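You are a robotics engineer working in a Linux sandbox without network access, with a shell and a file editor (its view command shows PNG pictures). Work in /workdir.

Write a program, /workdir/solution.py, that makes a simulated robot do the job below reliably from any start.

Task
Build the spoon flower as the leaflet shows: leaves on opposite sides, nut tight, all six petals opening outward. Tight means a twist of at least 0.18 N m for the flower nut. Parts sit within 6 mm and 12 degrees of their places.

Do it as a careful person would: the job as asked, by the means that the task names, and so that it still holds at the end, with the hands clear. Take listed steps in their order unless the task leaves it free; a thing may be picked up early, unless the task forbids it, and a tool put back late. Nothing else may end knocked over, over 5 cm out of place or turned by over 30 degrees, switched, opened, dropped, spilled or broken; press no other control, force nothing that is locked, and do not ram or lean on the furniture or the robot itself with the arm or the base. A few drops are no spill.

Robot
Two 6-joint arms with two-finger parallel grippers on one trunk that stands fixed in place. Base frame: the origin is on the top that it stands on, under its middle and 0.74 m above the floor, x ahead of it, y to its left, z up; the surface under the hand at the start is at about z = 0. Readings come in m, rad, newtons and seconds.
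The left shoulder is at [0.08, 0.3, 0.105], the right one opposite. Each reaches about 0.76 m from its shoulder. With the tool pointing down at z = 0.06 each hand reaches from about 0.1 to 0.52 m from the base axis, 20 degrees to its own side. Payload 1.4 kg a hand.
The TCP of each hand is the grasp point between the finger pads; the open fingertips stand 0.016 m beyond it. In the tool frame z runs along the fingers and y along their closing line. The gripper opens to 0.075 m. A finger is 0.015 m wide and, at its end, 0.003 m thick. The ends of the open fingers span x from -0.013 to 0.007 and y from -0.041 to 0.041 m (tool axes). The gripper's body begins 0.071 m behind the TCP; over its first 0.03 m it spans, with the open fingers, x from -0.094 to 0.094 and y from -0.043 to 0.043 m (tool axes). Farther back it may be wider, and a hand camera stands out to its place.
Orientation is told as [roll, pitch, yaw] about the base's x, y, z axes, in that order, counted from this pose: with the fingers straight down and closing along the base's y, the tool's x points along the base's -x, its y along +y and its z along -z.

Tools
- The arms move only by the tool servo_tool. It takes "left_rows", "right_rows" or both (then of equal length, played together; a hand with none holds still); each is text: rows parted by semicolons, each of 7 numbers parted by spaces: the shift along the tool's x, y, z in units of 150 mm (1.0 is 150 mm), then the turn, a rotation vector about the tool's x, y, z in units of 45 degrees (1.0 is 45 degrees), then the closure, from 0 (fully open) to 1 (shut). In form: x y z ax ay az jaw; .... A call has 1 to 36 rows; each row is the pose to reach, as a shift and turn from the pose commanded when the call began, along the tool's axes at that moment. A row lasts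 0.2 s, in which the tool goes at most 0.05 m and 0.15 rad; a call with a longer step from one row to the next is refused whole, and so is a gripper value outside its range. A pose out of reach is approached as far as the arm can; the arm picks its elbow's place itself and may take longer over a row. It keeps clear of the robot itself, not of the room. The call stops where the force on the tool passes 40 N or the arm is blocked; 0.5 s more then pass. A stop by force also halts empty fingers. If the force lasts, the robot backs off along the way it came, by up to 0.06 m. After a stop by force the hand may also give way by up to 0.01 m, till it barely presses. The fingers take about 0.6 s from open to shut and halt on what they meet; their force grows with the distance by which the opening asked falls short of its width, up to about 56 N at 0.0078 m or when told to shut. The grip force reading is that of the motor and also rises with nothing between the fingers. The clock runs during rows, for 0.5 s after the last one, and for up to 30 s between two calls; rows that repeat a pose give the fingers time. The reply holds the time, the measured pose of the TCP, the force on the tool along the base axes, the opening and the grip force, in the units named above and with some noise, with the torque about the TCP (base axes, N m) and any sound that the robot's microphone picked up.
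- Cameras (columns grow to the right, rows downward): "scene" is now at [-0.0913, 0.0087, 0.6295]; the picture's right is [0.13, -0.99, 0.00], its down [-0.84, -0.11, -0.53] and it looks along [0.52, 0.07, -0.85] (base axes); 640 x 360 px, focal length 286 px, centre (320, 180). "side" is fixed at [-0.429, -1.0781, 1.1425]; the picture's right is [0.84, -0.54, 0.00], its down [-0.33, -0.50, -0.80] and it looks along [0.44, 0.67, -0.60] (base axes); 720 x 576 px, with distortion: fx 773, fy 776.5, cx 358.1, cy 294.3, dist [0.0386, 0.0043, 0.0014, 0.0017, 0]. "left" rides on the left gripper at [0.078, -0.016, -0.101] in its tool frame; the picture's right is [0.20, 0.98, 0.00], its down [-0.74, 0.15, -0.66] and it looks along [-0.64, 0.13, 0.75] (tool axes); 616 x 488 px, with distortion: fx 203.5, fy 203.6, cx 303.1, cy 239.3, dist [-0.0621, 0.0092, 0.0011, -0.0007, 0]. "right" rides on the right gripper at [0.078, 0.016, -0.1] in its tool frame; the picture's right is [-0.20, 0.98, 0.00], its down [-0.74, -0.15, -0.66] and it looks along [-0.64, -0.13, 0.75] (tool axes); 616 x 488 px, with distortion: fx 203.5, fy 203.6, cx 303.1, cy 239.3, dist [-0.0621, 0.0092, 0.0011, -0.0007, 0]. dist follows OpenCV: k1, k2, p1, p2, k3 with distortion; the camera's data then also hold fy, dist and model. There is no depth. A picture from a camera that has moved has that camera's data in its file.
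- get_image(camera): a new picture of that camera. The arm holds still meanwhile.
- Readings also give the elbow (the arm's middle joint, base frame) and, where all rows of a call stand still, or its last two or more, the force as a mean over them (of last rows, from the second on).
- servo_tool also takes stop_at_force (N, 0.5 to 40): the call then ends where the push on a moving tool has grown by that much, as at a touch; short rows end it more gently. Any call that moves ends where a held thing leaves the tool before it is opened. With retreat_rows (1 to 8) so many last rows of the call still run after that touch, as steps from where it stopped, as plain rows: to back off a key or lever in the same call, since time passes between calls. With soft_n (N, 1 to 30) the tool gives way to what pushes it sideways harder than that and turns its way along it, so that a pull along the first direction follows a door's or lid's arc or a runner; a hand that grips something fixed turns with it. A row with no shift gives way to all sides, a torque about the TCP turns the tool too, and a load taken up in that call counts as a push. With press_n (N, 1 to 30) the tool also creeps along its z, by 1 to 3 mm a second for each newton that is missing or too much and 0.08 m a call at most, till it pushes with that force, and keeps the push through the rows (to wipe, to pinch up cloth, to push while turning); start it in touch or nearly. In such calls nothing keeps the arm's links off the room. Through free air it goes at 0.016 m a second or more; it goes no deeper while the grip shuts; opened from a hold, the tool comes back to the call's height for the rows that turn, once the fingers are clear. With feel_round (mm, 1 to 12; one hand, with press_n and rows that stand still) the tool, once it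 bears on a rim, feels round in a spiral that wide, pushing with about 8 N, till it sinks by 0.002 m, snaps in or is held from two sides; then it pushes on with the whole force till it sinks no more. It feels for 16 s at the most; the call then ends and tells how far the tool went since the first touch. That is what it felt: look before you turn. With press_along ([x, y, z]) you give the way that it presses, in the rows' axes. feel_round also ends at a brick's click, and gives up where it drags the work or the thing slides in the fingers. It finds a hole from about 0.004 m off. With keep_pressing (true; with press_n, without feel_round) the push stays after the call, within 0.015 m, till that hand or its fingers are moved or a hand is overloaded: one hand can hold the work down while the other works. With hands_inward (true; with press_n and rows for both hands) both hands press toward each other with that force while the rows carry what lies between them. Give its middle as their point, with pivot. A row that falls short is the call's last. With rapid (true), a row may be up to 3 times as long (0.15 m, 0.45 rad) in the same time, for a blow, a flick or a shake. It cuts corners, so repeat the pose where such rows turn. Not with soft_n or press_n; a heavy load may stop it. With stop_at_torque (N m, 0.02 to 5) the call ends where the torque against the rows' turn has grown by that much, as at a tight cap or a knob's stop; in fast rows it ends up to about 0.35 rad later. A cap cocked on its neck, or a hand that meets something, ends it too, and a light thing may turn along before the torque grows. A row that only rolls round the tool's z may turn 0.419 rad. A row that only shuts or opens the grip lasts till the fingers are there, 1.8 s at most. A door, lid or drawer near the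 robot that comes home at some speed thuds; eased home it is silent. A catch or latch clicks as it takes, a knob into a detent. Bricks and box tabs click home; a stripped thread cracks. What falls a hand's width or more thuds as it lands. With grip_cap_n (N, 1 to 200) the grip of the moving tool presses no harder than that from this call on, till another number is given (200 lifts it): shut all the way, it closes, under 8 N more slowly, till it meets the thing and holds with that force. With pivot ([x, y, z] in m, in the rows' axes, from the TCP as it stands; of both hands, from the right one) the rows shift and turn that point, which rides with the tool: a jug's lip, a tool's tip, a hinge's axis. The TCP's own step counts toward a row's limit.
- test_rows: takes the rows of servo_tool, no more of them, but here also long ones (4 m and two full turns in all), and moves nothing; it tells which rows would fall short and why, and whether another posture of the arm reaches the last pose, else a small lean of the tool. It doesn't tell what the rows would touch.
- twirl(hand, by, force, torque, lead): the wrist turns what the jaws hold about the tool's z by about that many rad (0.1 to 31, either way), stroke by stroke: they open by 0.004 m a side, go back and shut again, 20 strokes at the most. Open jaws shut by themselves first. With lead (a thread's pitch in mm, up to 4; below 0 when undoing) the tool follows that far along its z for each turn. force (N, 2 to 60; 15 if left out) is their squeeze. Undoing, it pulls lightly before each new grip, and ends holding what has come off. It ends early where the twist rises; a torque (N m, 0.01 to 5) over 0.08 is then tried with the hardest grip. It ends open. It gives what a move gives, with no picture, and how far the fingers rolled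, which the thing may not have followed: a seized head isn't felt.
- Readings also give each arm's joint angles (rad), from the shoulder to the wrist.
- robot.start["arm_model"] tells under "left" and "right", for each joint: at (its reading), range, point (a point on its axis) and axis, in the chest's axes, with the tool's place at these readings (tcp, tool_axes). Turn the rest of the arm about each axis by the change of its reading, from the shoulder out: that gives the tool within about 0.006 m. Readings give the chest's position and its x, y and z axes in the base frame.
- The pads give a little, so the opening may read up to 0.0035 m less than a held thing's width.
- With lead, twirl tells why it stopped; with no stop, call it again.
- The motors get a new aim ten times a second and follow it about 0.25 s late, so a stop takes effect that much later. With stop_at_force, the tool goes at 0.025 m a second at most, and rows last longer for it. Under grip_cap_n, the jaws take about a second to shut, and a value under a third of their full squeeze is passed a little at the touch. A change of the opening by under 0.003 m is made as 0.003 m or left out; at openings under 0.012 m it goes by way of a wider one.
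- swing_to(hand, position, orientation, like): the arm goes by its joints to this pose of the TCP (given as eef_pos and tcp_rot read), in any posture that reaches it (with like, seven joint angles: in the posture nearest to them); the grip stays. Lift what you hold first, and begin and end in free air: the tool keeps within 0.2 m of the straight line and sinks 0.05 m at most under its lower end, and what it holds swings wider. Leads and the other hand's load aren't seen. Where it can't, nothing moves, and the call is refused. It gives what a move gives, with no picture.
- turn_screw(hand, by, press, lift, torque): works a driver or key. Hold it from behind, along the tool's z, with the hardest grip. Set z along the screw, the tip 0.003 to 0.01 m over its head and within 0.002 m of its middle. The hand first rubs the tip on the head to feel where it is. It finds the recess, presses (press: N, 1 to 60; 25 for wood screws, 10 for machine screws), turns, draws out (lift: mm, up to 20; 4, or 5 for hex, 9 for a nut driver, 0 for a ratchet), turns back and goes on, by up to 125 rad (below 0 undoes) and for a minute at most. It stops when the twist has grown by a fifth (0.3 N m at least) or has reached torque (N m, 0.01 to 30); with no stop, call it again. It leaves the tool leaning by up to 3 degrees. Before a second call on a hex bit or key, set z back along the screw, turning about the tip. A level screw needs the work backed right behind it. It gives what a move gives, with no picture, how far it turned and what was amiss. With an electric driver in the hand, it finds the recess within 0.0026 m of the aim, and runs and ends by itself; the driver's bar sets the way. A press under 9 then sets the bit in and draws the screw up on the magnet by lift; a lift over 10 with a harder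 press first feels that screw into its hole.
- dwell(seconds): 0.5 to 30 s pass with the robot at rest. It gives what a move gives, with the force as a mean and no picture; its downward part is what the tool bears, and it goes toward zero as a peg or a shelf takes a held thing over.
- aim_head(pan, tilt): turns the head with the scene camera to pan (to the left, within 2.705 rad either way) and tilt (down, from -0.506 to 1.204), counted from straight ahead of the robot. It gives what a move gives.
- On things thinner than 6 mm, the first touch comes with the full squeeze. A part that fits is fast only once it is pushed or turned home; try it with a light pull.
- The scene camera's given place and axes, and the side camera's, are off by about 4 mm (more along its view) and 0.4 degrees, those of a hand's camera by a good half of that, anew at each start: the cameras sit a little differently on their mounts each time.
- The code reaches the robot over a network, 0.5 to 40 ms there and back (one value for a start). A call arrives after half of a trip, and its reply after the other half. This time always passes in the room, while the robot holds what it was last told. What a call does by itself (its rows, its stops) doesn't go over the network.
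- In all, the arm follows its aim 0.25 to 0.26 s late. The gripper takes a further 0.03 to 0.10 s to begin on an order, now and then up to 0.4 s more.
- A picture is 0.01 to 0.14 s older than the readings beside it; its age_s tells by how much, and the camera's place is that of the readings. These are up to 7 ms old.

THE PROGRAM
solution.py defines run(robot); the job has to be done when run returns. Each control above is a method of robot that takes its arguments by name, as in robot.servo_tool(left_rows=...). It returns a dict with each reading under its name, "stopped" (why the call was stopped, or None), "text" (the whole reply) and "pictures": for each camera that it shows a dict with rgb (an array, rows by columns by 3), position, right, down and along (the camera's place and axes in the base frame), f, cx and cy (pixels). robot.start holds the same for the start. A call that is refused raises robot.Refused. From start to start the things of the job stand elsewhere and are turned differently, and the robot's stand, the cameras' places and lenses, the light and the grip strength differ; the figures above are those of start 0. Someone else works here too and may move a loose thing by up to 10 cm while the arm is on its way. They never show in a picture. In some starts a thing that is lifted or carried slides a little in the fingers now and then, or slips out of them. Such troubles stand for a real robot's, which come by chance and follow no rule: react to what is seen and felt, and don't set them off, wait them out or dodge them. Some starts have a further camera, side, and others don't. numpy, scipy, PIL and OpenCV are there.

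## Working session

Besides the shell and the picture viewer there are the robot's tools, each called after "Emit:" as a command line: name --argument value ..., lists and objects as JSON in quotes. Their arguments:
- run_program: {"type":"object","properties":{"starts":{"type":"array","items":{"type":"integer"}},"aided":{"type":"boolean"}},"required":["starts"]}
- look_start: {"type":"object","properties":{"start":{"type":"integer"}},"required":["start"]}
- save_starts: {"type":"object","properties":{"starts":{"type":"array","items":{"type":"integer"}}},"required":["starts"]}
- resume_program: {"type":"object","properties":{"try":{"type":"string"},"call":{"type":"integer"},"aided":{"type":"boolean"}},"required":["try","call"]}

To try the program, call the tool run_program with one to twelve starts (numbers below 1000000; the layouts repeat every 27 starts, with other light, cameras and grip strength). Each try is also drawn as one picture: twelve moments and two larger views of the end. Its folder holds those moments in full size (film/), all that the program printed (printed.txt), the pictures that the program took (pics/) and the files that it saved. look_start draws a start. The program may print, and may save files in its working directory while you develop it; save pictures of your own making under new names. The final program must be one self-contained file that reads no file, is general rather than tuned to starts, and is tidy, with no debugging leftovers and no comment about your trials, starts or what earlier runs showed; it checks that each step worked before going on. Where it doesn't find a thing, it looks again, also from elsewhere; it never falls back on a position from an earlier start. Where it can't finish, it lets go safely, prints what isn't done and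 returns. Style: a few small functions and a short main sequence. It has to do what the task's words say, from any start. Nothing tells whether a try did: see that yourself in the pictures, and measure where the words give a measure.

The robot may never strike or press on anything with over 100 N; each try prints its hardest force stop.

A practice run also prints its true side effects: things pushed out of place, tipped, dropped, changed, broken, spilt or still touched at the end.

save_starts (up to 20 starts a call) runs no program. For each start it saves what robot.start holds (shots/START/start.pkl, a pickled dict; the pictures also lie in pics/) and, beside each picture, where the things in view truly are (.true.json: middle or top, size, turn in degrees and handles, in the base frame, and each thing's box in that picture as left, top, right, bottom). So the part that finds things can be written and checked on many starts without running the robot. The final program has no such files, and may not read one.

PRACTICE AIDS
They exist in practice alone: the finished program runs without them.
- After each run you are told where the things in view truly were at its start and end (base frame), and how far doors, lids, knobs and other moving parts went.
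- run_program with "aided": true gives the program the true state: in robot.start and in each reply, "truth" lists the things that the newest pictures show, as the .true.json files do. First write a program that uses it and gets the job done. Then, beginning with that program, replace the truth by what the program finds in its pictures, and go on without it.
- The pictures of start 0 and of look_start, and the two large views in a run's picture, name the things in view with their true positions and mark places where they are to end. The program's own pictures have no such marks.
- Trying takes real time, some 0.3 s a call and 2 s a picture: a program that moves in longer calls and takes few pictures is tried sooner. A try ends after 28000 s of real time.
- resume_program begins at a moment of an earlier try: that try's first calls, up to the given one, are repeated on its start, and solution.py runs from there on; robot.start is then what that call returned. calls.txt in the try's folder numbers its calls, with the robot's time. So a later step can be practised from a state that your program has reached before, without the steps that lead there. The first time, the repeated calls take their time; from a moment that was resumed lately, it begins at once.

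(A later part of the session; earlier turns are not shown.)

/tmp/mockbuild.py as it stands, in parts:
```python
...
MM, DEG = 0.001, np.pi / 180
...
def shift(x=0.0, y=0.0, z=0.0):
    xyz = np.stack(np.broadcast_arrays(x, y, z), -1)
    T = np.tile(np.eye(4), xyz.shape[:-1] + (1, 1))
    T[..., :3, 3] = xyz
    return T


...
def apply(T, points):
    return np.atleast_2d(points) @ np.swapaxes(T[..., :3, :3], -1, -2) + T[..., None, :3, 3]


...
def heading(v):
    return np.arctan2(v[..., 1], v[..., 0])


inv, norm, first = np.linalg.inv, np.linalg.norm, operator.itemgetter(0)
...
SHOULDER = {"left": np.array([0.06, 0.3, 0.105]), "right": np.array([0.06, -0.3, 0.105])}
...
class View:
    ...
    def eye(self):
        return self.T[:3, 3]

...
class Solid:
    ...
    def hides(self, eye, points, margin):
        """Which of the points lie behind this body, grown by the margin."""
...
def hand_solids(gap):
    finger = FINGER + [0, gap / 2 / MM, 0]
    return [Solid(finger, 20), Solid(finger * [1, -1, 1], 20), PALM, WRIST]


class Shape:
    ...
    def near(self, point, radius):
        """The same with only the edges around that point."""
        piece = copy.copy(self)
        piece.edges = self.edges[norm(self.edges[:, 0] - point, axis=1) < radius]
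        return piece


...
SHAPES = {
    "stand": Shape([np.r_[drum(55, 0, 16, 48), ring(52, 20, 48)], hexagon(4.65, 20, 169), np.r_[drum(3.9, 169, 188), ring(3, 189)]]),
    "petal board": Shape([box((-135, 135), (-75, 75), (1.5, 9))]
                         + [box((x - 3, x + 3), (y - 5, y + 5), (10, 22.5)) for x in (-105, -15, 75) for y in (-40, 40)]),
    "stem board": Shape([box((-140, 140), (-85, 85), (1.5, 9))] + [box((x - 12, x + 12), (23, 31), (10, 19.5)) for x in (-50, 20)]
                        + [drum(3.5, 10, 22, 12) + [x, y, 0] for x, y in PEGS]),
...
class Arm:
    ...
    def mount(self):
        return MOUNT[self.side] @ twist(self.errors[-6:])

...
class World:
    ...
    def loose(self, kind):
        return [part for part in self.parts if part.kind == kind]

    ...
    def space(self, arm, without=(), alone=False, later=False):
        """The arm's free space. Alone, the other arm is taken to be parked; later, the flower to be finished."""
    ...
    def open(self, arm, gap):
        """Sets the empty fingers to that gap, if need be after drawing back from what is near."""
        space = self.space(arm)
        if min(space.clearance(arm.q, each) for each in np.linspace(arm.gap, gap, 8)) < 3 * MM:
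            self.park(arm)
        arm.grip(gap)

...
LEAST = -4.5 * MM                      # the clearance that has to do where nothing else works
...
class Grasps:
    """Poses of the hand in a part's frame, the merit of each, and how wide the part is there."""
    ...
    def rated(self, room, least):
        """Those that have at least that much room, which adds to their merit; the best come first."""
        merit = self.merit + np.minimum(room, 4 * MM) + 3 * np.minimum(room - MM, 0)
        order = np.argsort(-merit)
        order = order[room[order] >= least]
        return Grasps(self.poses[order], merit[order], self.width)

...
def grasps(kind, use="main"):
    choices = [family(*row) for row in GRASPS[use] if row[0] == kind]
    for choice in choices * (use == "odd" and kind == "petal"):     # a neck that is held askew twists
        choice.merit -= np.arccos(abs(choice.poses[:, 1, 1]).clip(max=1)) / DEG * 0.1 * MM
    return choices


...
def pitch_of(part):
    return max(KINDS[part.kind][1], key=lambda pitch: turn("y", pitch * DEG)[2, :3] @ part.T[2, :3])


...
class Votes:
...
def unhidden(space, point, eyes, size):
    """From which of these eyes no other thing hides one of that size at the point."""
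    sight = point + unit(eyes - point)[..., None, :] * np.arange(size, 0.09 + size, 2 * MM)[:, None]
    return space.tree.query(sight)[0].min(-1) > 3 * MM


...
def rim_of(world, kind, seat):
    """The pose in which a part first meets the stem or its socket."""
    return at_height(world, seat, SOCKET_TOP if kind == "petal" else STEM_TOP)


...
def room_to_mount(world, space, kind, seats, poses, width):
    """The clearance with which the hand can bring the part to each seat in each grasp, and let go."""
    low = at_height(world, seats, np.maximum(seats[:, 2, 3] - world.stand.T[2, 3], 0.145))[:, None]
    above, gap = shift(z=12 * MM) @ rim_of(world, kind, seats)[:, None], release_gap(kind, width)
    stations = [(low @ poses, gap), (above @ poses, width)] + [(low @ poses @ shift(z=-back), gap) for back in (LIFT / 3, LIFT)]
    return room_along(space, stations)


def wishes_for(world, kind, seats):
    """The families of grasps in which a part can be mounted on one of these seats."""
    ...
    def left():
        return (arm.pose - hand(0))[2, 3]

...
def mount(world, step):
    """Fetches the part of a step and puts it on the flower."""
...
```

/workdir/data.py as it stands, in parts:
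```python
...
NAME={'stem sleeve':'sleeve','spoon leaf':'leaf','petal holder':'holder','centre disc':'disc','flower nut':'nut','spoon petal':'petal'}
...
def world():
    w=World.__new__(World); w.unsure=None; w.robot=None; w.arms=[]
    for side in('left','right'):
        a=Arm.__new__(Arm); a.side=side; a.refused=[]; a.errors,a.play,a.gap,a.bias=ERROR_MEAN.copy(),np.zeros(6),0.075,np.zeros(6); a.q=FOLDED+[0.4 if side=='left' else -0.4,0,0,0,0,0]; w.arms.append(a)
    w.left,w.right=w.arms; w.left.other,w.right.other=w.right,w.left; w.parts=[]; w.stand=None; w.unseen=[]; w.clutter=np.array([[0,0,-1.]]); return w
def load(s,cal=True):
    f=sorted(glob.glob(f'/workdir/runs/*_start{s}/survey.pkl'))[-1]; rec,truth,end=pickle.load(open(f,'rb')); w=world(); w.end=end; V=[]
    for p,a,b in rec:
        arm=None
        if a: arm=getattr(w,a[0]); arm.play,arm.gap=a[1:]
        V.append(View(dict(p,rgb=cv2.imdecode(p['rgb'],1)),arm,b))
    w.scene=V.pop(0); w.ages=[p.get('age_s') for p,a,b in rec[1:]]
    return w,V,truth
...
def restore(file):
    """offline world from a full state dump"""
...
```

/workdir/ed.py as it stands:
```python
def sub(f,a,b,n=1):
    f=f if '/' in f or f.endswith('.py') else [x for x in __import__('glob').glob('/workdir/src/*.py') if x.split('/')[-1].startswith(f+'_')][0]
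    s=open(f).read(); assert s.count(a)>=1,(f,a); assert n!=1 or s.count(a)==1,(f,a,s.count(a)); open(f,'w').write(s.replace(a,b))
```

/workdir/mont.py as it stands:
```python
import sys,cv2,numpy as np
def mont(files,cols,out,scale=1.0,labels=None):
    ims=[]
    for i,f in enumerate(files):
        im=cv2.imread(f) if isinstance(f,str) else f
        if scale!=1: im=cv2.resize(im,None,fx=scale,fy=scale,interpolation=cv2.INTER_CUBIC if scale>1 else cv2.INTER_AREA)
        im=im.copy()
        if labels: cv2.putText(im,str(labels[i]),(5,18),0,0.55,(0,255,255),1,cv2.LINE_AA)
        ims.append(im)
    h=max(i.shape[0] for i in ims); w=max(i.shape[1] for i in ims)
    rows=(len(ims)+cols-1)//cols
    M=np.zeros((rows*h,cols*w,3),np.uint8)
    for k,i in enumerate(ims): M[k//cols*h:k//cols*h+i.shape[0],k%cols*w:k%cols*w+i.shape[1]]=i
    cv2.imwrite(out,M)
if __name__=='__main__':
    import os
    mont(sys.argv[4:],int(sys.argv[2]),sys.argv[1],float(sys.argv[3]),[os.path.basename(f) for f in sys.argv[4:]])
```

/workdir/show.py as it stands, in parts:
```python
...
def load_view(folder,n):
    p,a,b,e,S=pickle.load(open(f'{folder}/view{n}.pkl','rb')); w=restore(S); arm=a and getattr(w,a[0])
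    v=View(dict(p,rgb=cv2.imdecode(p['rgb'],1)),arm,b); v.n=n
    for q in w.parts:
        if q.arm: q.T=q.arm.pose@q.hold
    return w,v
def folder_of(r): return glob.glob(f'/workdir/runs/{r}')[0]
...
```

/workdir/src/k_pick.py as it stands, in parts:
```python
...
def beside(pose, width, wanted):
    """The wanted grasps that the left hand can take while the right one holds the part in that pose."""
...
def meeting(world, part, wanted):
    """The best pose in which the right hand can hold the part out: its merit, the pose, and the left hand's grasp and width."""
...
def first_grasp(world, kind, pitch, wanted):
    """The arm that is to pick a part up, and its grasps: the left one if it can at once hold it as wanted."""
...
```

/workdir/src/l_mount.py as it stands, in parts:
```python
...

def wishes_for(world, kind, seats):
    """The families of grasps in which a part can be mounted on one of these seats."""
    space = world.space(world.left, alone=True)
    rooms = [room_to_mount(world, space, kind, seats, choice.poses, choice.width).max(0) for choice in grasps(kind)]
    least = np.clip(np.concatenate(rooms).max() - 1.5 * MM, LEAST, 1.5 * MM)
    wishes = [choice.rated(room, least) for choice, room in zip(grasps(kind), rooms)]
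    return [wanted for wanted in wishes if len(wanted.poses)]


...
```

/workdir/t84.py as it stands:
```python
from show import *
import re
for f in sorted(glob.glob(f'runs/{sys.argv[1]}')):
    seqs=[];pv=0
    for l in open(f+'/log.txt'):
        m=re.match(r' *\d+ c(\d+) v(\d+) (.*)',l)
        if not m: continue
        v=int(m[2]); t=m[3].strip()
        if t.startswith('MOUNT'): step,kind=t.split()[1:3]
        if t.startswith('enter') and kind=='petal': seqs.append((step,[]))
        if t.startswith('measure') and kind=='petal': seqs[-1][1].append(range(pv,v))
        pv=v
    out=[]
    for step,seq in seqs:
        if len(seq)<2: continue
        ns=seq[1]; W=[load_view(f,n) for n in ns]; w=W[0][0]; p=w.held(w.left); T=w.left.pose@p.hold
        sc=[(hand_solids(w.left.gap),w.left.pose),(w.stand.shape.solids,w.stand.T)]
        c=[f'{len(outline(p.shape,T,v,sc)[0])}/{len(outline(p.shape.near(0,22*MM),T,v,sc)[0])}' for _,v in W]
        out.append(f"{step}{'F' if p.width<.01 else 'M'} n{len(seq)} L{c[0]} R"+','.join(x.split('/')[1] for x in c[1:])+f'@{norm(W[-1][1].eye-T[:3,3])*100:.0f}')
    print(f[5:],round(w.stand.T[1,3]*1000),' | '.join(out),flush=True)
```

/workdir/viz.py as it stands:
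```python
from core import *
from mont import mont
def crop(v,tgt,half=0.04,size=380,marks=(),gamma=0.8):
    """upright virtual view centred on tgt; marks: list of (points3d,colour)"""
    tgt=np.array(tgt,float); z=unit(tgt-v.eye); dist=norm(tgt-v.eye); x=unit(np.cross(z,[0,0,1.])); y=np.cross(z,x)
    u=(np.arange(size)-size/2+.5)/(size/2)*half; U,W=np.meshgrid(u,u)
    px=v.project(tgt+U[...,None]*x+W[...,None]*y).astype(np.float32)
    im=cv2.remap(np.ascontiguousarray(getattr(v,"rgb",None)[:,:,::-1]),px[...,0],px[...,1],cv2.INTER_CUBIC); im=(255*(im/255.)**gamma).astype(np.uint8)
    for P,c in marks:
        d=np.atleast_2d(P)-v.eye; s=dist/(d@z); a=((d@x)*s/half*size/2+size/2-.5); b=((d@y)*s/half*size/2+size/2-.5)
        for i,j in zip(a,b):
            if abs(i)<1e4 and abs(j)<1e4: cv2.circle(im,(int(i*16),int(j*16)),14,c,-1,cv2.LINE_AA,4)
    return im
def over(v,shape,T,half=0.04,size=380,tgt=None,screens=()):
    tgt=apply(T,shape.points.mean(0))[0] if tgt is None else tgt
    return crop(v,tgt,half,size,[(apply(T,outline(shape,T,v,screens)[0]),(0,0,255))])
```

```bash
cd /workdir; export OMP_NUM_THREADS=1; (timeout 200 python3 t84.py '06[01]_*' > o1.txt 2>&1 & timeout 200 python3 t84.py '05[78]_*' > o2.txt 2>&1; wait); cat o1.txt o2.txt | awk '$2>250' | sed 's/8[FM].*| 10/10/' | cut -c1-330
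```

```text
060_start136 295 10F n4 L137/37 R37,27@23 | 11F n3 L64/20 R37,37@11 | 12M n9 L0/0 R36,19@26
060_start137 295 10F n3 L144/37 R36,18@21 | 11F n8 L46/25 R37,37@18 | 12M n10 L0/0 R22,37@19 | 13F n3 L60/23 R37,13@19
060_start146 395 10M n4 L56/0 R37,37@21 | 11F n8 L124/35 R37,24@30 | 12M n8 L0/0 R37,34@21 | 13F n11 L14/14 R@12 | 13F n5 L16/16 R@12 | 13F n17 L20/20 R24@45
060_start157 496 10M n4 L54/0 R37,37@42 | 11F n3 L120/31 R37,37@23
061_start163 496 
061_start190 496 
061_start217 496 
061_start244 496 
057_start82 295 8M n6 L58/0 R37,37@11 | 9F n3 L141/41 R22,24@19
057_start83 295 10F n4 L136/37 R37,23@22 | 11F n3 L51/24 R32,37@11
057_start88 495 10F n37 L122/36 R37,37@25
057_start92 396 8F n33 L93/12 R37,37@11
058_start112 295 10F n4 L138/37 R37,37@21 | 11M n4 L0/0 R16,37@11 | 12F n3 L34/9 R37,37@22
058_start134 296 10M n6 L113/37 R37,37@23 | 11M n7 L9/0 R37,23@25 | 12F n3 L34/9 R37,14@23 | 13F n3 L67/25 R37,37@15
```

```bash
cd /workdir; grep -n "def in_sight" -A14 src/*.py; cat > t87.py <<'EOF'
"""visibility of the held petal for each wish: t87.py RUN step"""
from show import *
f=folder_of(sys.argv[1])
for step in map(int,sys.argv[2].split(',')):
    if not os.path.exists(f'{f}/mount{step}.pkl'): continue
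    w=restore(pickle.load(open(f'{f}/mount{step}.pkl','rb')))
    seat=w.seat(step); sp=w.space(w.left,alone=True)
    print(f[14:],step,'seat heading',round(heading(seat[:3,0])/DEG))
    for wanted in wishes_for(w,'petal',seat[None]):
        T=shift(z=3*MM)@rim_of(w,'petal',seat); out=[]
        pts=SHAPES['petal'].near(0,32*MM).edges[::3,0]
        eyes=(T@wanted.poses@w.left.mount())[:,:3,3]
        U=np.mean([unhidden(sp,p,eyes,8*MM) for p in apply(T,np.outer([5,15,25,35],[0,0,MM]))],0)
        for pose,m,u in zip(wanted.poses,wanted.merit,U):
            H=T@pose; eye=(H@w.left.mount())[:3,3]; keep=np.ones(len(pts),bool)
            for solids,S in (hand_solids(wanted.width),H),(w.stand.shape.solids,w.stand.T):
                for s in solids: keep&=~s.hides(apply(inv(S),eye)[0],apply(inv(S)@T,pts),0.8*MM)
            out.append(f"{np.arccos(-pose[2,2])/DEG:.0f}:{m/MM:.1f},{keep.mean()*100:.0f}/{u*100:.0f}")
        print('  ',round(wanted.width/MM),' '.join(out))
EOF
export OMP_NUM_THREADS=1; sed -i '2a import os' t87.py; (for r in 062_start183 060_start146 060_start157; do timeout 100 python3 t87.py $r 8,9,10,11,12,13; done > o1.txt 2>&1 & for r in 060_start137 058_start134; do timeout 100 python3 t87.py $r 11,12,13; done > o2.txt 2>&1; wait); cat o1.txt o2.txt | cut -c1-220
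```

```text
src/j_survey.py:42:def in_sight(arm, cameras, targets, margin):
src/j_survey.py-43-    """Which targets lie in the picture of each camera pose, by that margin beside the arm's own hand."""
src/j_survey.py-44-    P = apply(inv(cameras), targets)
src/j_survey.py-45-    shown = (abs(P[..., :2]) + 2 * margin < [1.3, 1.05] * P[..., 2:]).all(-1)
src/j_survey.py-46-    for solid in hand_solids(arm.gap):
src/j_survey.py-47-        shown[shown] = ~solid.hides(arm.mount()[:3, 3], apply(arm.mount(), P[shown]), margin)
src/j_survey.py-48-    return shown
src/j_survey.py-49-
src/j_survey.py-50-
src/j_survey.py-51-def lookouts(world, arm, targets, count, covered, height):
src/j_survey.py-52-    """Hand poses that show the targets from near by, above all those that are little covered so far."""
src/j_survey.py-53-    hand, camera = outlooks(arm, targets, (height - 0.07, 0.42), (0.7, 1))
src/j_survey.py-54-    q, eye = arm.joints(hand), camera[:, :3, 3]
src/j_survey.py-55-    good = np.flatnonzero((camera[:, 2, 2] < -0.55) & (abs(eye[:, 2] - height) < 0.09) & (hand[:, 2, 3] > height - 0.11))[:2500]
src/j_survey.py-56-    good = good[world.space(arm, alone=True).clearance(q[good], arm.gap) > 15 * MM]
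062_start183 8 seat heading 86
   7 67:3.1,100/100 72:2.9,100/100 76:2.0,100/100 90:2.0,100/100 85:1.9,100/100 95:1.8,100/100 81:1.6,100/100 99:1.2,100/100
062_start183 9 seat heading -154
   36 56:3.9,100/100 60:3.9,100/100 52:3.7,100/100 64:3.7,100/100 48:3.5,100/100 68:3.5,100/100 44:3.3,100/100 40:3.1,100/100 72:3.1,100/100 36:2.9,100/100 32:2.7,100/100 76:2.2,100/100 28:1.8,100/100 80:1.4,100/100 84:0
   7 45:3.8,67/100 45:3.8,100/100 43:3.6,100/100 43:3.6,93/100 41:3.5,100/100 41:3.5,100/100 40:3.5,100/100 40:3.5,100/100 40:3.5,100/100 40:3.5,100/100 39:3.5,100/100 39:3.5,100/100 41:3.3,100/100 41:2.7,100/100 43:1.6,
062_start183 10 seat heading -34
   36 56:3.9,3/25 60:3.9,0/25 52:3.7,13/25 64:3.7,0/0 48:3.5,13/25 68:3.5,0/0 44:3.3,13/25 72:3.3,0/0 40:2.5,13/25 76:1.5,0/0 36:0.9,17/25
062_start183 11 seat heading 146
   7 45:3.8,90/100 43:3.6,100/100 67:3.1,17/0 72:2.6,27/0 81:2.5,30/25 76:2.4,27/25 85:2.2,27/25 41:1.6,100/100
060_start146 8 seat heading 145
   7 45:3.8,100/100 43:3.6,100/100 67:3.1,100/100 72:2.5,100/100 85:2.2,100/100 81:2.2,100/100 76:2.1,100/100 90:2.0,100/100 95:-0.3,100/100
060_start146 9 seat heading -95
   7 67:3.1,100/100 45:3.1,100/100 72:2.9,100/100 76:2.7,100/100 81:2.0,100/100 85:1.1,100/100 90:0.8,100/100 95:0.7,100/100
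060_start146 10 seat heading 25
   36 56:3.9,3/25 60:3.9,0/25 52:3.7,13/25 64:3.7,0/0 48:3.5,13/25 68:3.5,0/0 44:3.3,13/25 72:3.3,0/0 40:3.1,13/25 36:2.9,17/25 32:2.7,30/25 28:2.4,37/25 76:0.7,0/0
060_start146 11 seat heading -155
   36 56:3.2,100/100 52:3.1,100/100 48:3.1,100/100 44:3.1,100/100 60:3.0,100/100 40:3.0,100/100 64:2.7,100/100 36:2.7,100/100 32:2.4,100/100 68:2.4,100/100 72:2.2,100/100 28:1.8,100/100 76:1.7,100/100 80:0.9,100/100 24:-
   7 45:3.8,67/100 45:3.8,97/100 43:3.6,100/100 43:3.6,100/100 41:3.5,100/100 41:3.5,100/100 41:3.5,100/100 41:3.5,100/100 40:3.5,100/100 40:3.5,100/100 40:3.5,100/100 40:3.5,100/100 39:3.5,100/100 39:3.5,100/100 43:2.0,
060_start146 12 seat heading 85
   7 67:3.1,27/0 72:2.1,27/0 76:1.0,27/25 85:0.6,30/25 81:0.4,30/25
060_start146 13 seat heading -35
   36 60:2.4,0/0 56:2.4,0/0 64:2.3,0/0 52:2.2,0/0 68:2.1,0/0 48:2.0,13/25 44:1.8,13/25 40:1.6,13/25 36:0.4,17/25
060_start157 8 seat heading 148
   7 45:3.8,100/100 67:3.1,100/100 72:2.9,100/100 76:2.7,100/100 81:2.5,100/100 85:2.2,100/100 90:2.0,100/100 43:1.6,100/100 95:1.5,100/100 99:-0.5,100/100
060_start157 9 seat heading -92
   7 45:3.8,100/100 43:3.6,100/100 67:3.1,100/100 72:2.9,100/100 76:2.7,100/100 81:2.5,100/100 85:2.2,100/100 90:2.0,100/100 95:1.8,100/100 99:0.3,90/100
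060_start157 10 seat heading 28
   36 56:3.9,7/25 60:3.9,0/25 52:3.7,13/25 64:3.7,0/25 48:3.5,13/25 68:3.5,0/0 44:3.3,13/25 40:3.1,13/25 36:2.9,17/25 32:2.7,33/25 28:0.1,40/25
060_start157 11 seat heading -152
   7 45:3.8,73/100 45:3.8,57/50 45:3.8,73/100 43:3.6,100/100 43:3.6,93/100 43:3.6,80/75 43:3.6,97/100 41:3.5,100/100 41:3.5,100/100 41:3.5,93/100 41:3.5,100/100 40:3.5,100/100 40:3.5,100/100 40:3.5,100/100 40:3.5,100/100
060_start157 12 seat heading 88
   36 56:3.9,0/0 60:3.9,0/0 52:3.7,7/25 64:3.7,0/0 48:2.7,13/25 44:1.0,13/25
   7 72:2.2,27/0 76:0.8,27/0 81:-0.0,27/25 85:-0.0,27/0
060_start137 11 seat heading -95
   7 67:3.1,40/25 72:2.9,40/25 76:2.7,43/25 81:2.5,47/25 85:2.2,50/50
060_start137 12 seat heading 145
   36 56:3.9,100/100 60:3.9,100/100 52:3.7,100/100 64:3.7,100/100 48:3.5,100/100 68:3.4,100/100 72:3.0,100/100 44:2.8,100/100 40:1.7,100/100 76:1.0,100/100 36:0.5,100/100
   7 45:3.8,83/75 43:3.6,100/100 41:3.5,100/100 67:3.1,17/0 72:2.9,27/0 40:1.9,100/100 45:1.8,80/100 76:0.8,27/0
060_start137 13 seat heading 25
   36 60:1.7,0/0 56:1.7,0/0 64:1.5,0/0 52:1.4,0/0 68:1.3,0/0 48:1.2,13/25 44:1.0,13/25 40:0.8,13/25 36:0.6,17/25 32:0.5,33/25 28:0.3,40/25
058_start134 11 seat heading 22
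   36 56:3.6,0/0 60:3.6,0/0 52:3.4,0/0 64:3.4,0/0 48:3.2,13/25 68:3.1,0/0 44:3.1,13/25 40:2.9,13/25 36:2.7,17/25 32:2.6,33/25 28:1.1,40/25
058_start134 12 seat heading -98
   7 67:3.1,40/25 72:2.9,40/25 76:2.7,43/25 81:2.5,47/25 85:2.2,47/50
058_start134 13 seat heading 142
   36 56:2.3,73/75 60:2.3,73/75 60:2.2,0/25 56:2.2,0/25 52:2.1,73/75 64:2.1,73/75 64:2.0,0/25 52:2.0,0/25 48:1.9,0/25 48:1.8,73/75 68:1.8,0/25 68:1.8,73/75 44:1.7,0/0 72:1.6,0/25 76:1.3,0/25 40:1.2,0/0 44:1.1,73/75 72:1.
```

```bash
cd /workdir; sed -n 171,181p src/k_pick.py; python3 - <<'EOF'
from ed import *
sub('l','''def wishes_for(world, kind, seats):
    """The families of grasps in which a part can be mounted on one of these seats."""
    space = world.space(world.left, alone=True)
    rooms = [room_to_mount(world, space, kind, seats, choice.poses, choice.width).max(0) for choice in grasps(kind)]
    least = np.clip(np.concatenate(rooms).max() - 1.5 * MM, LEAST, 1.5 * MM)
    wishes = [choice.rated(room, least) for choice, room in zip(grasps(kind), rooms)]
''','''def open_to_view(space, rim, choice):
    """The grasps with less merit for those in which other petals hide the held one's neck from the hand's camera."""
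    eyes = (shift(z=3 * MM) @ rim @ choice.poses @ space.arm.mount())[:, :3, 3]
    shown = np.mean([unhidden(space, point, eyes, 8 * MM) for point in apply(rim, np.outer([8, 18, 28, 38], [0, 0, MM]))], 0)
    return Grasps(choice.poses, choice.merit - 8 * MM * (shown < 0.7), choice.width)


def wishes_for(world, kind, seats):
    """The families of grasps in which a part can be mounted on one of these seats."""
    space, choices = world.space(world.left, alone=True), grasps(kind)
    if kind == "petal" and norm(seats[0, :3, 3] - SHOULDER["right"]) > 0.7:     # too far for the other camera to do it all
        choices = [open_to_view(space, rim_of(world, kind, seats[0]), choice) for choice in choices]
    rooms = [room_to_mount(world, space, kind, seats, choice.poses, choice.width).max(0) for choice in choices]
    least = np.clip(np.concatenate(rooms).max() - 1.5 * MM, LEAST, 1.5 * MM)
    wishes = [choice.rated(room, least) for choice, room in zip(choices, rooms)]
''')
EOF
cat > t88.py <<'EOF'
"""which grasp a hand-over ends in: t88.py RUN step"""
from show import *
import os
f=folder_of(sys.argv[1])
for step in map(int,sys.argv[2].split(',')):
    if not os.path.exists(f'{f}/mount{step}.pkl'): continue
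    w=restore(pickle.load(open(f'{f}/mount{step}.pkl','rb')))
    seat=w.seat(step); W=wishes_for(w,'petal',seat[None]); part=w.loose('petal')[0]
    print(f[14:],step,'seat heading',round(heading(seat[:3,0])/DEG),round(norm(seat[:3,3]-SHOULDER['right']),3))
    for wanted in W:
        arm,choice=first_grasp(w,'petal',pitch_of(part),wanted)
        print('  wish',wanted.width,round(wanted.best/MM,1),arm.side,len(choice.poses),round(choice.best/MM,1),[round(np.arccos(-p[2,2])/DEG) for p in choice.poses[:6]])
        if arm is w.right:
            for pose in choice.poses[[0,len(choice.poses)//3]]:
                part.hold,part.width=inv(pose),choice.width
                for ww in [beside(pose,choice.width,x) for x in W]:
                    if len(ww.poses): m,T,p,width=meeting(w,part,ww); print('     ',round(np.arccos(-pose[2,2])/DEG),'->',width,round(m/MM,1),round(np.arccos(-p[2,2])/DEG),[f'{np.arccos(-q[2,2])/DEG:.0f}:{x/MM:.0f}' for q,x in zip(ww.poses[:8],ww.merit)])
EOF
export OMP_NUM_THREADS=1; (timeout 200 python3 t88.py 062_start183 11 > o1.txt 2>&1 & for r in 060_start146 060_start157; do timeout 100 python3 t88.py $r 11,12; done > o2.txt 2>&1; wait); cat o1.txt o2.txt | cut -c1-220
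```

```text
@functools.lru_cache(8)
def first_grasp(world, kind, pitch, wanted):
    """The arm that is to pick a part up, and its grasps: the left one if it can at once hold it as wanted."""
    choice = from_above(kind, pitch, wanted)
    if len(choice.poses):
        return world.left, choice
    choice = from_above(kind, pitch, grasps(kind, "other")[0])
    fitting = np.array([beside(pose, choice.width, wanted).best for pose in choice.poses]).clip(min=-1)
    return world.right, choice.rated(fitting - fitting.max(initial=-0.5) + 4 * MM, 0)


062_start183 11 seat heading 146 0.761
  wish 0.007 3.8 right 16 7.8 [96, 90, 84, 78, 102, 72]
      96 -> 0.007 9.8 41 ['45:8', '43:7', '41:6', '67:-1', '72:-1', '81:-2', '76:-2', '85:-2']
      72 -> 0.007 14.9 45 ['45:8', '43:8', '41:6', '67:-1', '72:-1', '81:-2', '76:-2', '85:-2']
060_start146 11 seat heading -155 0.743
  wish 0.036000000000000004 3.2 right 17 7.7 [96, 102, 90, 84, 78, 72]
      96 -> 0.036000000000000004 12.2 28 ['48:7', '44:7', '40:7', '36:7', '32:6', '52:6', '28:6', '56:6']
      96 -> 0.007 13.0 39 ['45:8', '43:8', '41:8', '41:8', '40:7', '40:7', '39:7', '43:4']
      72 -> 0.036000000000000004 15.5 36 ['56:7', '52:7', '48:7', '44:7', '60:7', '40:7', '64:7', '36:7']
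      72 -> 0.007 14.3 40 ['45:8', '43:8', '41:8', '41:8', '40:7', '40:7', '39:7', '40:6']
  wish 0.007 3.8 right 16 7.8 [96, 90, 102, 84, 78, 72]
      96 -> 0.036000000000000004 12.0 44 ['48:7', '44:7', '40:7', '36:7', '32:6', '52:6', '28:6', '56:6']
      96 -> 0.007 12.8 43 ['45:8', '43:8', '41:8', '41:8', '40:7', '40:7', '39:7', '43:4']
      72 -> 0.036000000000000004 16.1 28 ['56:7', '52:7', '48:7', '44:7', '60:7', '40:7', '64:7', '36:7']
      72 -> 0.007 14.6 45 ['45:8', '43:8', '41:8', '41:8', '40:7', '40:7', '39:7', '40:6']
060_start146 12 seat heading 85 0.778
  wish 0.007 -4.9 right 6 7.9 [102, 96, 90, 84, 78, 72]
      102 -> 0.007 4.7 85 ['67:-1', '72:-2', '76:-3', '85:-3', '81:-4']
      90 -> 0.007 5.9 67 ['67:-1', '72:-2', '76:-3', '85:-3', '81:-4']
060_start157 11 seat heading -152 0.836
  wish 0.007 3.8 right 16 7.8 [96, 90, 102, 84, 78, 72]
      96 -> 0.007 9.7 43 ['45:8', '43:8', '41:8', '41:8', '40:7', '40:7', '39:7', '43:7']
      72 -> 0.007 11.8 41 ['45:8', '43:8', '43:8', '41:8', '41:8', '40:7', '40:7', '39:7']
060_start157 12 seat heading 88 0.871
  wish 0.036000000000000004 -4.1 left 6 -0.1 [60, 56, 64, 52, 48, 44]
  wish 0.007 -5.8 right 6 7.9 [102, 96, 90, 84, 78, 72]
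      102 -> 0.007 3.1 85 ['72:-2', '76:-3', '81:-4', '85:-4']
      90 -> 0.007 5.3 72 ['72:-2', '76:-3', '81:-4', '85:-4']
```

```bash
cd /workdir; python3 - <<'EOF'
from ed import *
sub('l','''    """The grasps with less merit for those in which other petals hide the held one's neck from the hand's camera."""''','''    """The same grasps, with more merit for those in which no other petal hides the held one's neck from the hand's camera."""''')
sub('l','choice.merit - 8 * MM * (shown < 0.7)','choice.merit + 8 * MM * (shown > 0.7)')
EOF
sed -n '/MOUNT 13/,$p' runs/062_start187/log.txt | cut -c1-260 | grep -v "near\|found" | head -60
```

```text
 3475 c2133 v393 MOUNT 13 petal
 3475 c2133 v393   take right petal [ 427.76 -161.79   18.02] tilt 27 rel 120 merit 11.0
 3487 c2146 v394    closed [67 67] gap 4.8 moved [-0.21 -1.12  0.01 -0.11  0.15  0.29] miss [ 0.25  0.   -0.14]
 3489 c2147 v394   hand over
 3489 c2147 v394    meeting 17 [161.97 -45.21  94.36] rel 41 0.007 0
 3506 c2160 v395    closed [78 77] gap 5.9 moved [ 1.83 -1.   -2.09 -0.42 -1.31 -0.58] miss [0.49 0.   0.75]
 3527 c2180 v399   inspect [71 71 71 71 71 70 70 70 71] hold [-0.9  0.8  1.1 -5.6 -0.2  2. ] true-seen [-0.34 -0.04 -1.4 ] yaw -127.0/-128 tilt 36/35.5 20
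 3532 c2183 v399   enter [-58.68   5.81  74.29  78.36 -26.59  22.8 ]
 3545 c2193 v402    measure [58 47 58 53 58 50 50 58] off [ 0.4   0.86  7.75  1.66 -0.68  0.82] hold [ 0.7 -0.5  1.   0.2 -0.9 -1.8] true-seen [ 0.34  0.18 -0.59] yaw -161.0/-161 tilt 0/1.8
 3554 c2201 v405    measure [47 47 48 57 47] off [-0.13  0.41  3.66  0.29 -0.04 -0.15] hold [ 0.1  0.2  0.2 -0.  -0.4  0. ] true-seen [ 0.2   1.26 -0.29] yaw -161.0/-162 tilt 2/0.3
 3560 c2204 v405      press 1.5 [0.2 0.3 0.6]
 3569 c2209 v408    measure [49 44 57 56 54 48 45 50] off [-0.41  1.14 -0.65  0.72  0.18 -0.51] hold [-0.2 -0.  -0.2 -0.  -0.9  0. ] true-seen [0.98 1.51 0.11] yaw -161.0/-162 tilt 2/0.7
 3575 c2212 v408      press 1.5 [0.6 0.5 2.2]
 3581 c2217 v411    measure [53 47 48 58 54] off [-0.23  1.45 -1.35  0.77  0.15 -0.15] hold [-0.8 -0.7 -0.1 -0.  -0.3  0. ] true-seen [ 1.    2.95 -0.2 ] yaw -161.0/-162 tilt 3/0.8
 3593 c2228 v414    measure [48 46 49 57 48] off [ 0.22  0.49  2.92  0.14 -0.11 -0.33] hold [ 0.3 -0.  -0.5 -0.  -0.5  0. ] true-seen [ 1.46  2.46 -0.57] yaw -161.0/-162 tilt 3/0.2
 3596 c2231 v414      press 1.5 [-0.8 -0.4  0.9]
 3606 c2236 v417    measure [54 55 51 56 54 51 55 49] off [ 0.73  0.06 -0.7  -0.07 -0.33  0.36] hold [-0.2  0.5  0.2 -0.   0.4  0. ] true-seen [ 0.81  2.54 -1.03] yaw -160.0/-161 tilt 3/0.3
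 3612 c2239 v417      press 1.5 [ 0.1 -0.3 -0.6]
 3621 c2244 v420    measure [55 52 56 50 48 55 54 45] off [-0.52  0.51 -4.31  0.79 -0.11 -0.48] hold [ 1.   0.4  0.4 -0.  -1.2  0. ] true-seen [ 0.9   1.78 -0.34] yaw -160.0/-162 tilt 4/0.8
 3627 c2246 v420   lowered [-0.68  0.25 -0.17  0.08  0.01  0.09] [3.3 0.9]
 3638 c2259 v422    closer 420r0.13 421l0.13 9
 3645 c2267 v424    closer 422l0.14 423l0.13 6
 3648 c2267 v424   confirm 13 False [26 25 25 23 25 27 22 25]  true-seen [ -3.6    2.15 -10.41] yaw -159.0/-162 tilt 19/0.0
 3648 c2267 v424 FAILED in mount the petal is not in its place ['mount'] [] []
 3696 c2334 v447    tour 23 45
 3710 c2334 v447    fixtures 14
 3751 c2370 v458    tour 11 34
 3777 c2376 v460    closer 458r0.24 459r0.27 11
 3785 c2381 v462    closer 460l0.22 461l0.21 6
 3865 c2396 v464    closer 462r0.16 463l0.17 18
 3873 c2405 v466    closer 464l0.16 465l0.16 8
 3906 c2448 v477    tour 11 32
 3943 c2457 v479    closer 477l0.21 478l0.25 11
 4045 c2501 v490    tour 11 44
 4091 c2506 v492    closer 490r0.18 491r0.17 9
 4179 c2527 v496    closer 492l0.13 493r0.14 494l0.13 495l0.13 31
 4205 c2527 v496 SURVEY stand [358.02  94.72   0.21] yaw -92  554
 4205 c2527 v496 MISSING petal 1
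 4216 c2531 v498    closer 496r0.13 497r0.13 11
 4228 c2539 v500    closer 498l0.13 499r0.14 10
 4231 c2539 v500   confirm 13 False [26 25 29 28 26 28 28 27]  true-seen [-1.6  16.15 -5.41] yaw 179.0/-162 tilt 12/0.0
 4231 c2539 v500 MOUNT 13 petal
 4231 c2539 v500 FAILED in fetch there is no petal that can be taken ['fetch'] [] []
 4283 c2618 v527    tour 27 49
 4302 c2618 v527    fixtures 19
 4355 c2670 v541    tour 14 43
 4481 c2676 v543    closer 541r0.19 542r0.20 13
 4496 c2689 v545    closer 543r0.19 544l0.19 12
 4508 c2700 v547    closer 545r0.15 546r0.18 11
 4543 c2742 v561    tour 14 33
 4591 c2751 v563    closer 561l0.27 562r0.31 14
 4595 c2752 v563 STOP servo_tool stopped in row 23 (left hand): the force on the tool passed its limit at 40 N (the readings are from after the stop); the commanded pose is now the measured one {'left_contact_force': [-2.7, 0.2, 2.3], 'left_wrist_torque': [0.2
 4597 c2755 v564    closer 563l0.19 4
 4608 c2765 v566    closer 564r0.17 565r0.26 10
 4701 c2772 v568    closer 566l0.17 567l0.15 13
 4713 c2780 v569 STOP servo_tool stopped in row 23 (left hand): the force on the tool passed its limit at 40 N (the readings are from after the stop); the commanded pose is now the measured one {'left_contact_force': [-5.7, 0.4, 2.5], 'left_wrist_torque': [0.0
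 4713 c2781 v569    closer 568r0.20 9
 4756 c2830 v583    tour 14 42
 4806 c2836 v585    closer 583l0.22 584l0.28 11
 4894 c2844 v587    closer 585r0.24 586r0.38 13
```

```bash
cd /workdir; export OMP_NUM_THREADS=1; timeout 100 python3 show.py 062_start187 414 425 0.035 4 && echo ok; sed -n '/MOUNT 13/,$p' runs/062_start187/log.txt | cut -c1-200 | grep -v "near\|found" | sed -n 61,85p; python3 - <<'EOF'
import pickle,numpy as np
for n in (2752,2780):
    a,r,c=pickle.load(open(f'/workdir/runs/062_start187/stop{n}.pkl','rb')); print(r['left_eef_pos'],r['left_tcp_rot'],np.degrees(r['left_joint angles']).round(),r['left_elbow'],r['right_eef_pos'])
EOF
```

```text
ok
 4909 c2853 v589    closer 587l0.18 588r0.25 12
 4936 c2874 v593    closer 589r0.13 590r0.14 591l0.14 592l0.13 25
 4966 c2874 v593 SURVEY stand [358.02  94.72   0.21] yaw -92  733
 4966 c2874 v593 MISSING petal 1
 4987 c2884 v595    closer 593l0.12 594r0.13 21
 5003 c2895 v597    closer 595l0.13 596r0.14 15
 5006 c2895 v597   confirm 13 False [24 24 22 24 24 25 25 24]  true-seen [1.4  2.15 8.59] yaw -160.0/-162 tilt 4/0.0
 5006 c2895 v597 MOUNT 13 petal
 5006 c2895 v597 FAILED in fetch there is no petal that can be taken ['fetch'] [] []
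 5080 c2975 v624    tour 27 70
 5099 c2975 v624    fixtures 19
 5161 c3022 v638    tour 14 53
 5210 c3043 v642    closer 638r0.13 639l0.13 640l0.13 641l0.13 28
 5223 c3043 v642 SURVEY stand [358.02  94.72   0.21] yaw -92 pe68/0/0 215
 5224 c3043 v642 MOUNT 13 petal
 5225 c3043 v642   better place left 1 
 5225 c3043 v642   take left petal [134.31  42.4    3.37] tilt 2 rel 60 merit 7.9
 5240 c3056 v643    closed [68 68] gap 34.1 moved [ 0.31 -0.22  0.25  0.39  0.   -0.41] miss [-0.12  0.    0.91]
 5241 c3057 v643   put left [166.23  -7.14   0.38]
 5252 c3064 v643   take right petal [157.84 -50.5    3.16] tilt 28 rel 30 merit 8.5
 5266 c3078 v644    closed [34 42] gap 4.8 moved [-2.14  0.87 -2.32  0.02 -0.02  0.  ] miss [ 0.26 -0.    0.41]
 5267 c3079 v644   hand over
 5268 c3079 v644    meeting 6 [ 337.91 -109.05  261.04] rel 68 0.036000000000000004 0
 5268 c3079 v644    meeting 15 [293.7  -78.65 111.38] rel 81 0.007 0
 5303 c3099 v645    closed [23 39] gap 5.7 moved [ 2.58  0.01 -0.96 -0.24  0.96 -1.04] miss [-0.23 -0.    0.46]
[0.6229, 0.0523, 0.1838] [-1.442, -0.176, 0.456] [  9.  47.   0.  69. -14.  37.  70.] [0.271, 0.267, 0.2842] [0.6308, -0.2547, 0.1854]
[0.6622, 0.1356, 0.1773] [0.698, -0.743, -1.236] [ 17.  42.   0.  53.  30.  88. -36.] [0.247, 0.242, 0.3021] [0.2733, -0.3991, 0.3432]
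```

View /workdir/v/a.png

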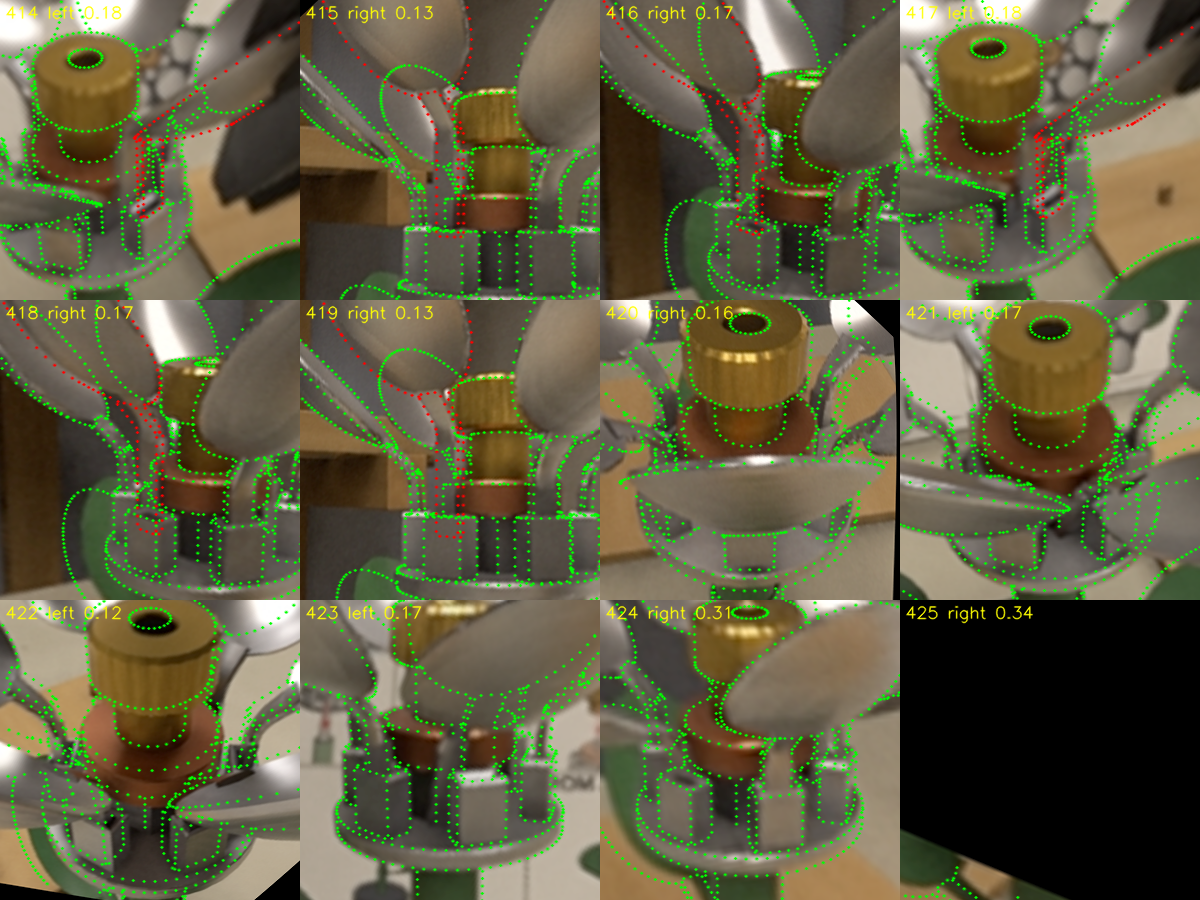

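```bash
cd /workdir; export OMP_NUM_THREADS=1; ls runs/062_start187 | grep -v "pkl" | head; ls runs/062_start187/film | head -3; python3 - <<'EOF'
from show import *
f=folder_of('062_start187')
I=[];L=[]
for n in (561,562,563,567,568,569):
    w,v=load_view(f,n); p=pickle.load(open(f'{f}/view{n}.pkl','rb'))[0]; I.append(cv2.imdecode(p['rgb'],1)[:,:,::-1]); L.append(f'{n} {v.arm.side} {v.eye.round(2)}')
    print(n,v.arm.side,v.eye.round(2),v.T[:3,2].round(2))
im=np.vstack([np.hstack(I[:3]),np.hstack(I[3:])]); cv2.imwrite('v/a.png',cv2.resize(im,None,fx=.7,fy=.7))
S=pickle.load(open(f'{f}/survey13.pkl','rb')); c=S['clutter']; print(len(c),(c[:,0]>0.55).sum(),np.histogram(c[c[:,0]>0.5][:,0],np.arange(0.5,0.9,0.04))[0], np.histogram(c[c[:,0]>0.55][:,2],np.arange(0,0.4,0.04))[0])
print({(t['name'],tuple(np.round(t['centre'],2))) for t in S['truth'] if t['name'] not in NAME})
EOF
sed -n 150,275p src/j_survey.py
```

```text
calls.txt
film
film.png
log.txt
pics
printed.txt
solution.py
00_0s.png
01_91s.png
02_340s.png
561 left [ 0.37 -0.26  0.19] [ 0.94  0.   -0.35]
562 right [ 0.58 -0.26  0.3 ] [ 0.38  0.09 -0.92]
563 left [0.52 0.09 0.17] [ 0.95 -0.31 -0.07]
567 left [0.61 0.15 0.11] [ 0.12  0.99 -0.  ]
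568 right [0.47 0.06 0.14] [ 0.93 -0.28 -0.25]
569 right [ 0.23 -0.32  0.21] [ 0.19  0.4  -0.89]
19735 12067 [1762 1523 1986 2447 2459 3858    0    0    0] [3757 1701 1375 1032 1155 1109  950  988    0]
{('flower leaflet', (np.float64(0.64), np.float64(0.1), np.float64(0.13))), ('flower leaflet', (np.float64(0.65), np.float64(0.1), np.float64(0.13))), ('wire spool', (np.float64(0.38), np.float64(-0.4), np.float64(0.07))), ('flower leaflet', (np.float64(0.67), np.float64(0.05), np.float64(0.13))), ('flower leaflet', (np.float64(0.66), np.float64(0.1), np.float64(0.13))), ('shaft nut', (np.float64(0.37), np.float64(-0.53), np.float64(0.08))), ('flower leaflet', (np.float64(0.69), np.float64(0.06), np.float64(0.14))), ('flower leaflet', (np.float64(0.67), np.float64(0.06), np.float64(0.13))), ('petal board', (np.float64(0.37), np.float64(0.28), np.float64(0.01))), ('stem parts board', (np.float64(0.36), np.float64(-0.07), np.float64(0.01))), ('flower stand', (np.float64(0.36), np.float64(0.1), np.float64(0.1))), ('feeder leaflet', (np.float64(0.64), np.float64(-0.5), np.float64(0.13))), ('flower leaflet', (np.float64(0.67), np.float64(0.09), np.float64(0.13))), ('spool nut', (np.float64(0.38), np.float64(-0.4), np.float64(0.1))), ('roller guard', (np.float64(0.37), np.float64(-0.53), np.float64(0.11))), ('flower leaflet', (np.float64(0.68), np.float64(0.05), np.float64(0.14)))}
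        things = [Part(kind, T) for kind, T in zip(FIXTURES, poses)]
        calibrate(world, views, things, reaches + (12, 8, 4, 3, 2))
        for thing in things:
            thing.score, thing.T = max(((score(thing.kind, T), T) for T in thing.T @ turn("z", [0, np.pi])), key=first)
        trials.append(things)
        poses = [things[k].T for k in (0, 2, 1)]
    things = max(trials, key=lambda things: sum(thing.score for thing in things))
    calibrate(world, views, things, (18, 12, 8, 6, 4, 3, 2, 2))
    if min(score(thing.kind, thing.T) for thing in things) < (0.3 if world.built else 0.42):      # parts hide the stem
        raise Failed("the pictures of the stand and the boards do not agree")
    return things


def missing(world, kind):
    return sum(STEPS[step][0] == kind for step in world.to_do()) - len(world.loose(kind))


def find_parts(world, votes, kind, places, earlier):
    """Adds the missing parts of a kind that lie at these places or where they were seen earlier.
    Doubtful ones are looked at again from near by."""
    def is_new(part, others):
        alike = [apply(p.T, p.shape.skin) for p in others if p.kind == "stand" or KINDS[p.kind][0] == KINDS[kind][0]]
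        skin = apply(part.T, part.shape.skin)
        return (cKDTree(np.vstack(alike)).query(skin)[0] < 4 * MM).mean() < 0.35 and skin[:, 2].mean() > 0 > skin[:, 2].min() - 0.03

    def by_score(parts):
        return sorted(parts, key=lambda part: -part.score)

    def away(place, parts):
        return all(norm(place - part.middle) > 0.025 for part in parts if part.kind == kind)

    found = []
    guesses = [examine(votes, kind, part.middle, [part.T]) for part in earlier if part.kind == kind and away(part.middle, world.parts)]
    guesses += [examine(votes, kind, place) for place in places if away(place, world.parts + votes.checked)]
    for part in by_score(guesses):
        if sum(each.score > 0.52 for each in found) < missing(world, kind) and part.score > 0.28 and is_new(part, world.parts + found):
            if part.score < 0.62:
                for view in look_closer(world, part.middle, 2, (0.55, 1), 0.04):
                    votes.add(view)
                part = examine(votes, kind, part.middle, [part.T], 3)
                if part.score < 0.36:
                    votes.checked.append(part)
            if all(norm(part.middle - each.middle) > 0.01 for each in found):
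                found.append(part)
    for part in by_score(found):
        if missing(world, kind) and part.score > 0.42 and is_new(part, world.parts):
            world.parts.append(part)


def find_loose(world, votes, earlier):
    """Finds the parts for the steps that are left. While some are missing, it looks from further places."""
    for attempt in range(3):
        views = tour(world, (3 + 3 * world.lacking, 8), 0.19, votes.views)
        calibrate(world, votes.views + views, world.parts, (12, 10, 8, 6, 4, 3, 2))
        for view in views:
            votes.add(view)
        for kind in "holder", "petal", "leaf", "sleeve", "disc", "nut":
            if missing(world, kind):
                find_parts(world, votes, kind, votes.peaks(kind, 2 * len(world.loose(kind)) + 2 * missing(world, kind) + 6 + 6 * attempt), earlier)
        if missing(world, "petal"):
            find_parts(world, votes, "petal", votes.tiles(), [])
        if len(world.parts) == len(FIXTURES) + len(world.to_do()):
            return
    world.lacking = True


def flats(stand, views):
    """How far the stem's flats are turned in the stand's frame, by the steps in tone across the stem."""
    turns, cells = np.arange(-30, 30) * DEG, grid((0, 0), (-7 * MM, 7 * MM), (0.135, 0.166), 0.1 * MM)[0]
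    merit = np.zeros(len(turns))
    for view in views:
        eye = apply(inv(stand), view.eye)[0]
        strip = sample(tones(view), view.project(apply(stand @ turn("z", heading(eye)), cells)))
        step = np.sqrt(np.median(norm(np.gradient(ndimage.uniform_filter1d(strip, 30, 1), axis=0), axis=-1), 1))
        step -= ndimage.gaussian_filter1d(step, 8)
        angles = wrap(turns - heading(eye), np.pi / 3)[:, None] + np.array([-90, -30, 30, 90]) * DEG
        corners = np.sin(angles) / (1 / (4.65 * MM) - np.cos(angles) / norm(eye[:2]))
        alone = np.minimum(np.diff(corners, prepend=-1), np.diff(corners, append=1)).clip(max=MM) / (2 * MM) + 0.5
        shifts = np.linspace(-MM, MM, 21)[:, None, None]
        merit += (alone * np.interp(corners + shifts, cells[:, 0, 1], step)).sum(-1).max(0)
    return turns[merit.argmax()]


def by_leaves(stand, votes):
    """How far the stand is turned in its frame, by where the pictures show its leaves."""
    turns, skin = np.arange(-180, 180, 2) * DEG, stand.shape.skin
    blades = skin[(norm(skin[:, :2], axis=1) > 0.035) & (abs(skin[:, 2] - 0.1) < 0.055)][::20]
    points = apply(stand.T @ turn("z", turns), blades)
    seen = [vote(view, points, view.colours) for view in votes.views]
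    return turns[sum(weight * (label == list(COLOURS).index("green")) for label, weight in seen).sum(1).argmax()]


def level(part):
    """Takes a part that seems nearly to lie as it would on level ground to do just that."""
    up = turn("y", pitch_of(part) * DEG)[2, :3]
    lean = np.cross(up, part.T[2, :3])
    if norm(lean) * np.ptp(part.shape.points, axis=0).max() < 4 * MM:
        part.T = part.T @ shift(*part.shape.middle) @ twist(np.r_[0, 0, 0, lean]) @ shift(*-part.shape.middle)


def survey(world):
    """Looks over the bench and finds the stand, the loose parts and all that is in the way."""
    stand, known, views = world.stand, world.stand.T, high_tour(world)
    things = find_fixtures(world, views)
    votes = Votes(views, world.edge, world.end)
    world.end = votes.bench_end()
    stand.T = shift(*things[0].T[:2, 3]) @ turn("z", heading(stand.T[:3, 0]))
    if LEAF in world.built and norm(stand.T - known) > 5 * MM:
        stand.T = stand.T @ turn("z", by_leaves(stand, votes))
    earlier, world.parts = world.parts, [stand] + things[1:]
    world.clutter = clutter(views, world.parts, world.edge, world.end)
    votes.discount(world.clutter)
    world.unseen = [[(-2, -2, 0), (2, 2, 0.045)]]       # till the loose parts are known, the hands keep above them
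    find_loose(world, votes, earlier)
    near = look_closer(world, apply(stand.T, [0, 0, 0.16])[0], 4, (0.1, 0.6), 0.035 if HOLDER in world.built else 0.012)
    world.unseen = []
    calibrate(world, votes.views + near, world.parts, (12, 10, 8, 6, 4, 3, 2, 2, 1.5))
    for part in world.parts[len(FIXTURES):]:
        level(part)
    yaw = heading(stand.T[:3, 0])
    if LEAF not in world.built:
        yaw = wrap(yaw + flats(stand.T, near) + np.pi / 2, np.pi / 3) - np.pi / 2
    stand.T = shift(*stand.T[:3, 3]) @ turn("z", yaw)
    if LEAF in world.built and (abs(untwist(inv(known) @ stand.T)) < np.repeat([3 * MM, 10 * DEG], 3)).all():
        stand.T = known
    world.clutter = clutter(views, world.parts, world.edge, world.end)
```

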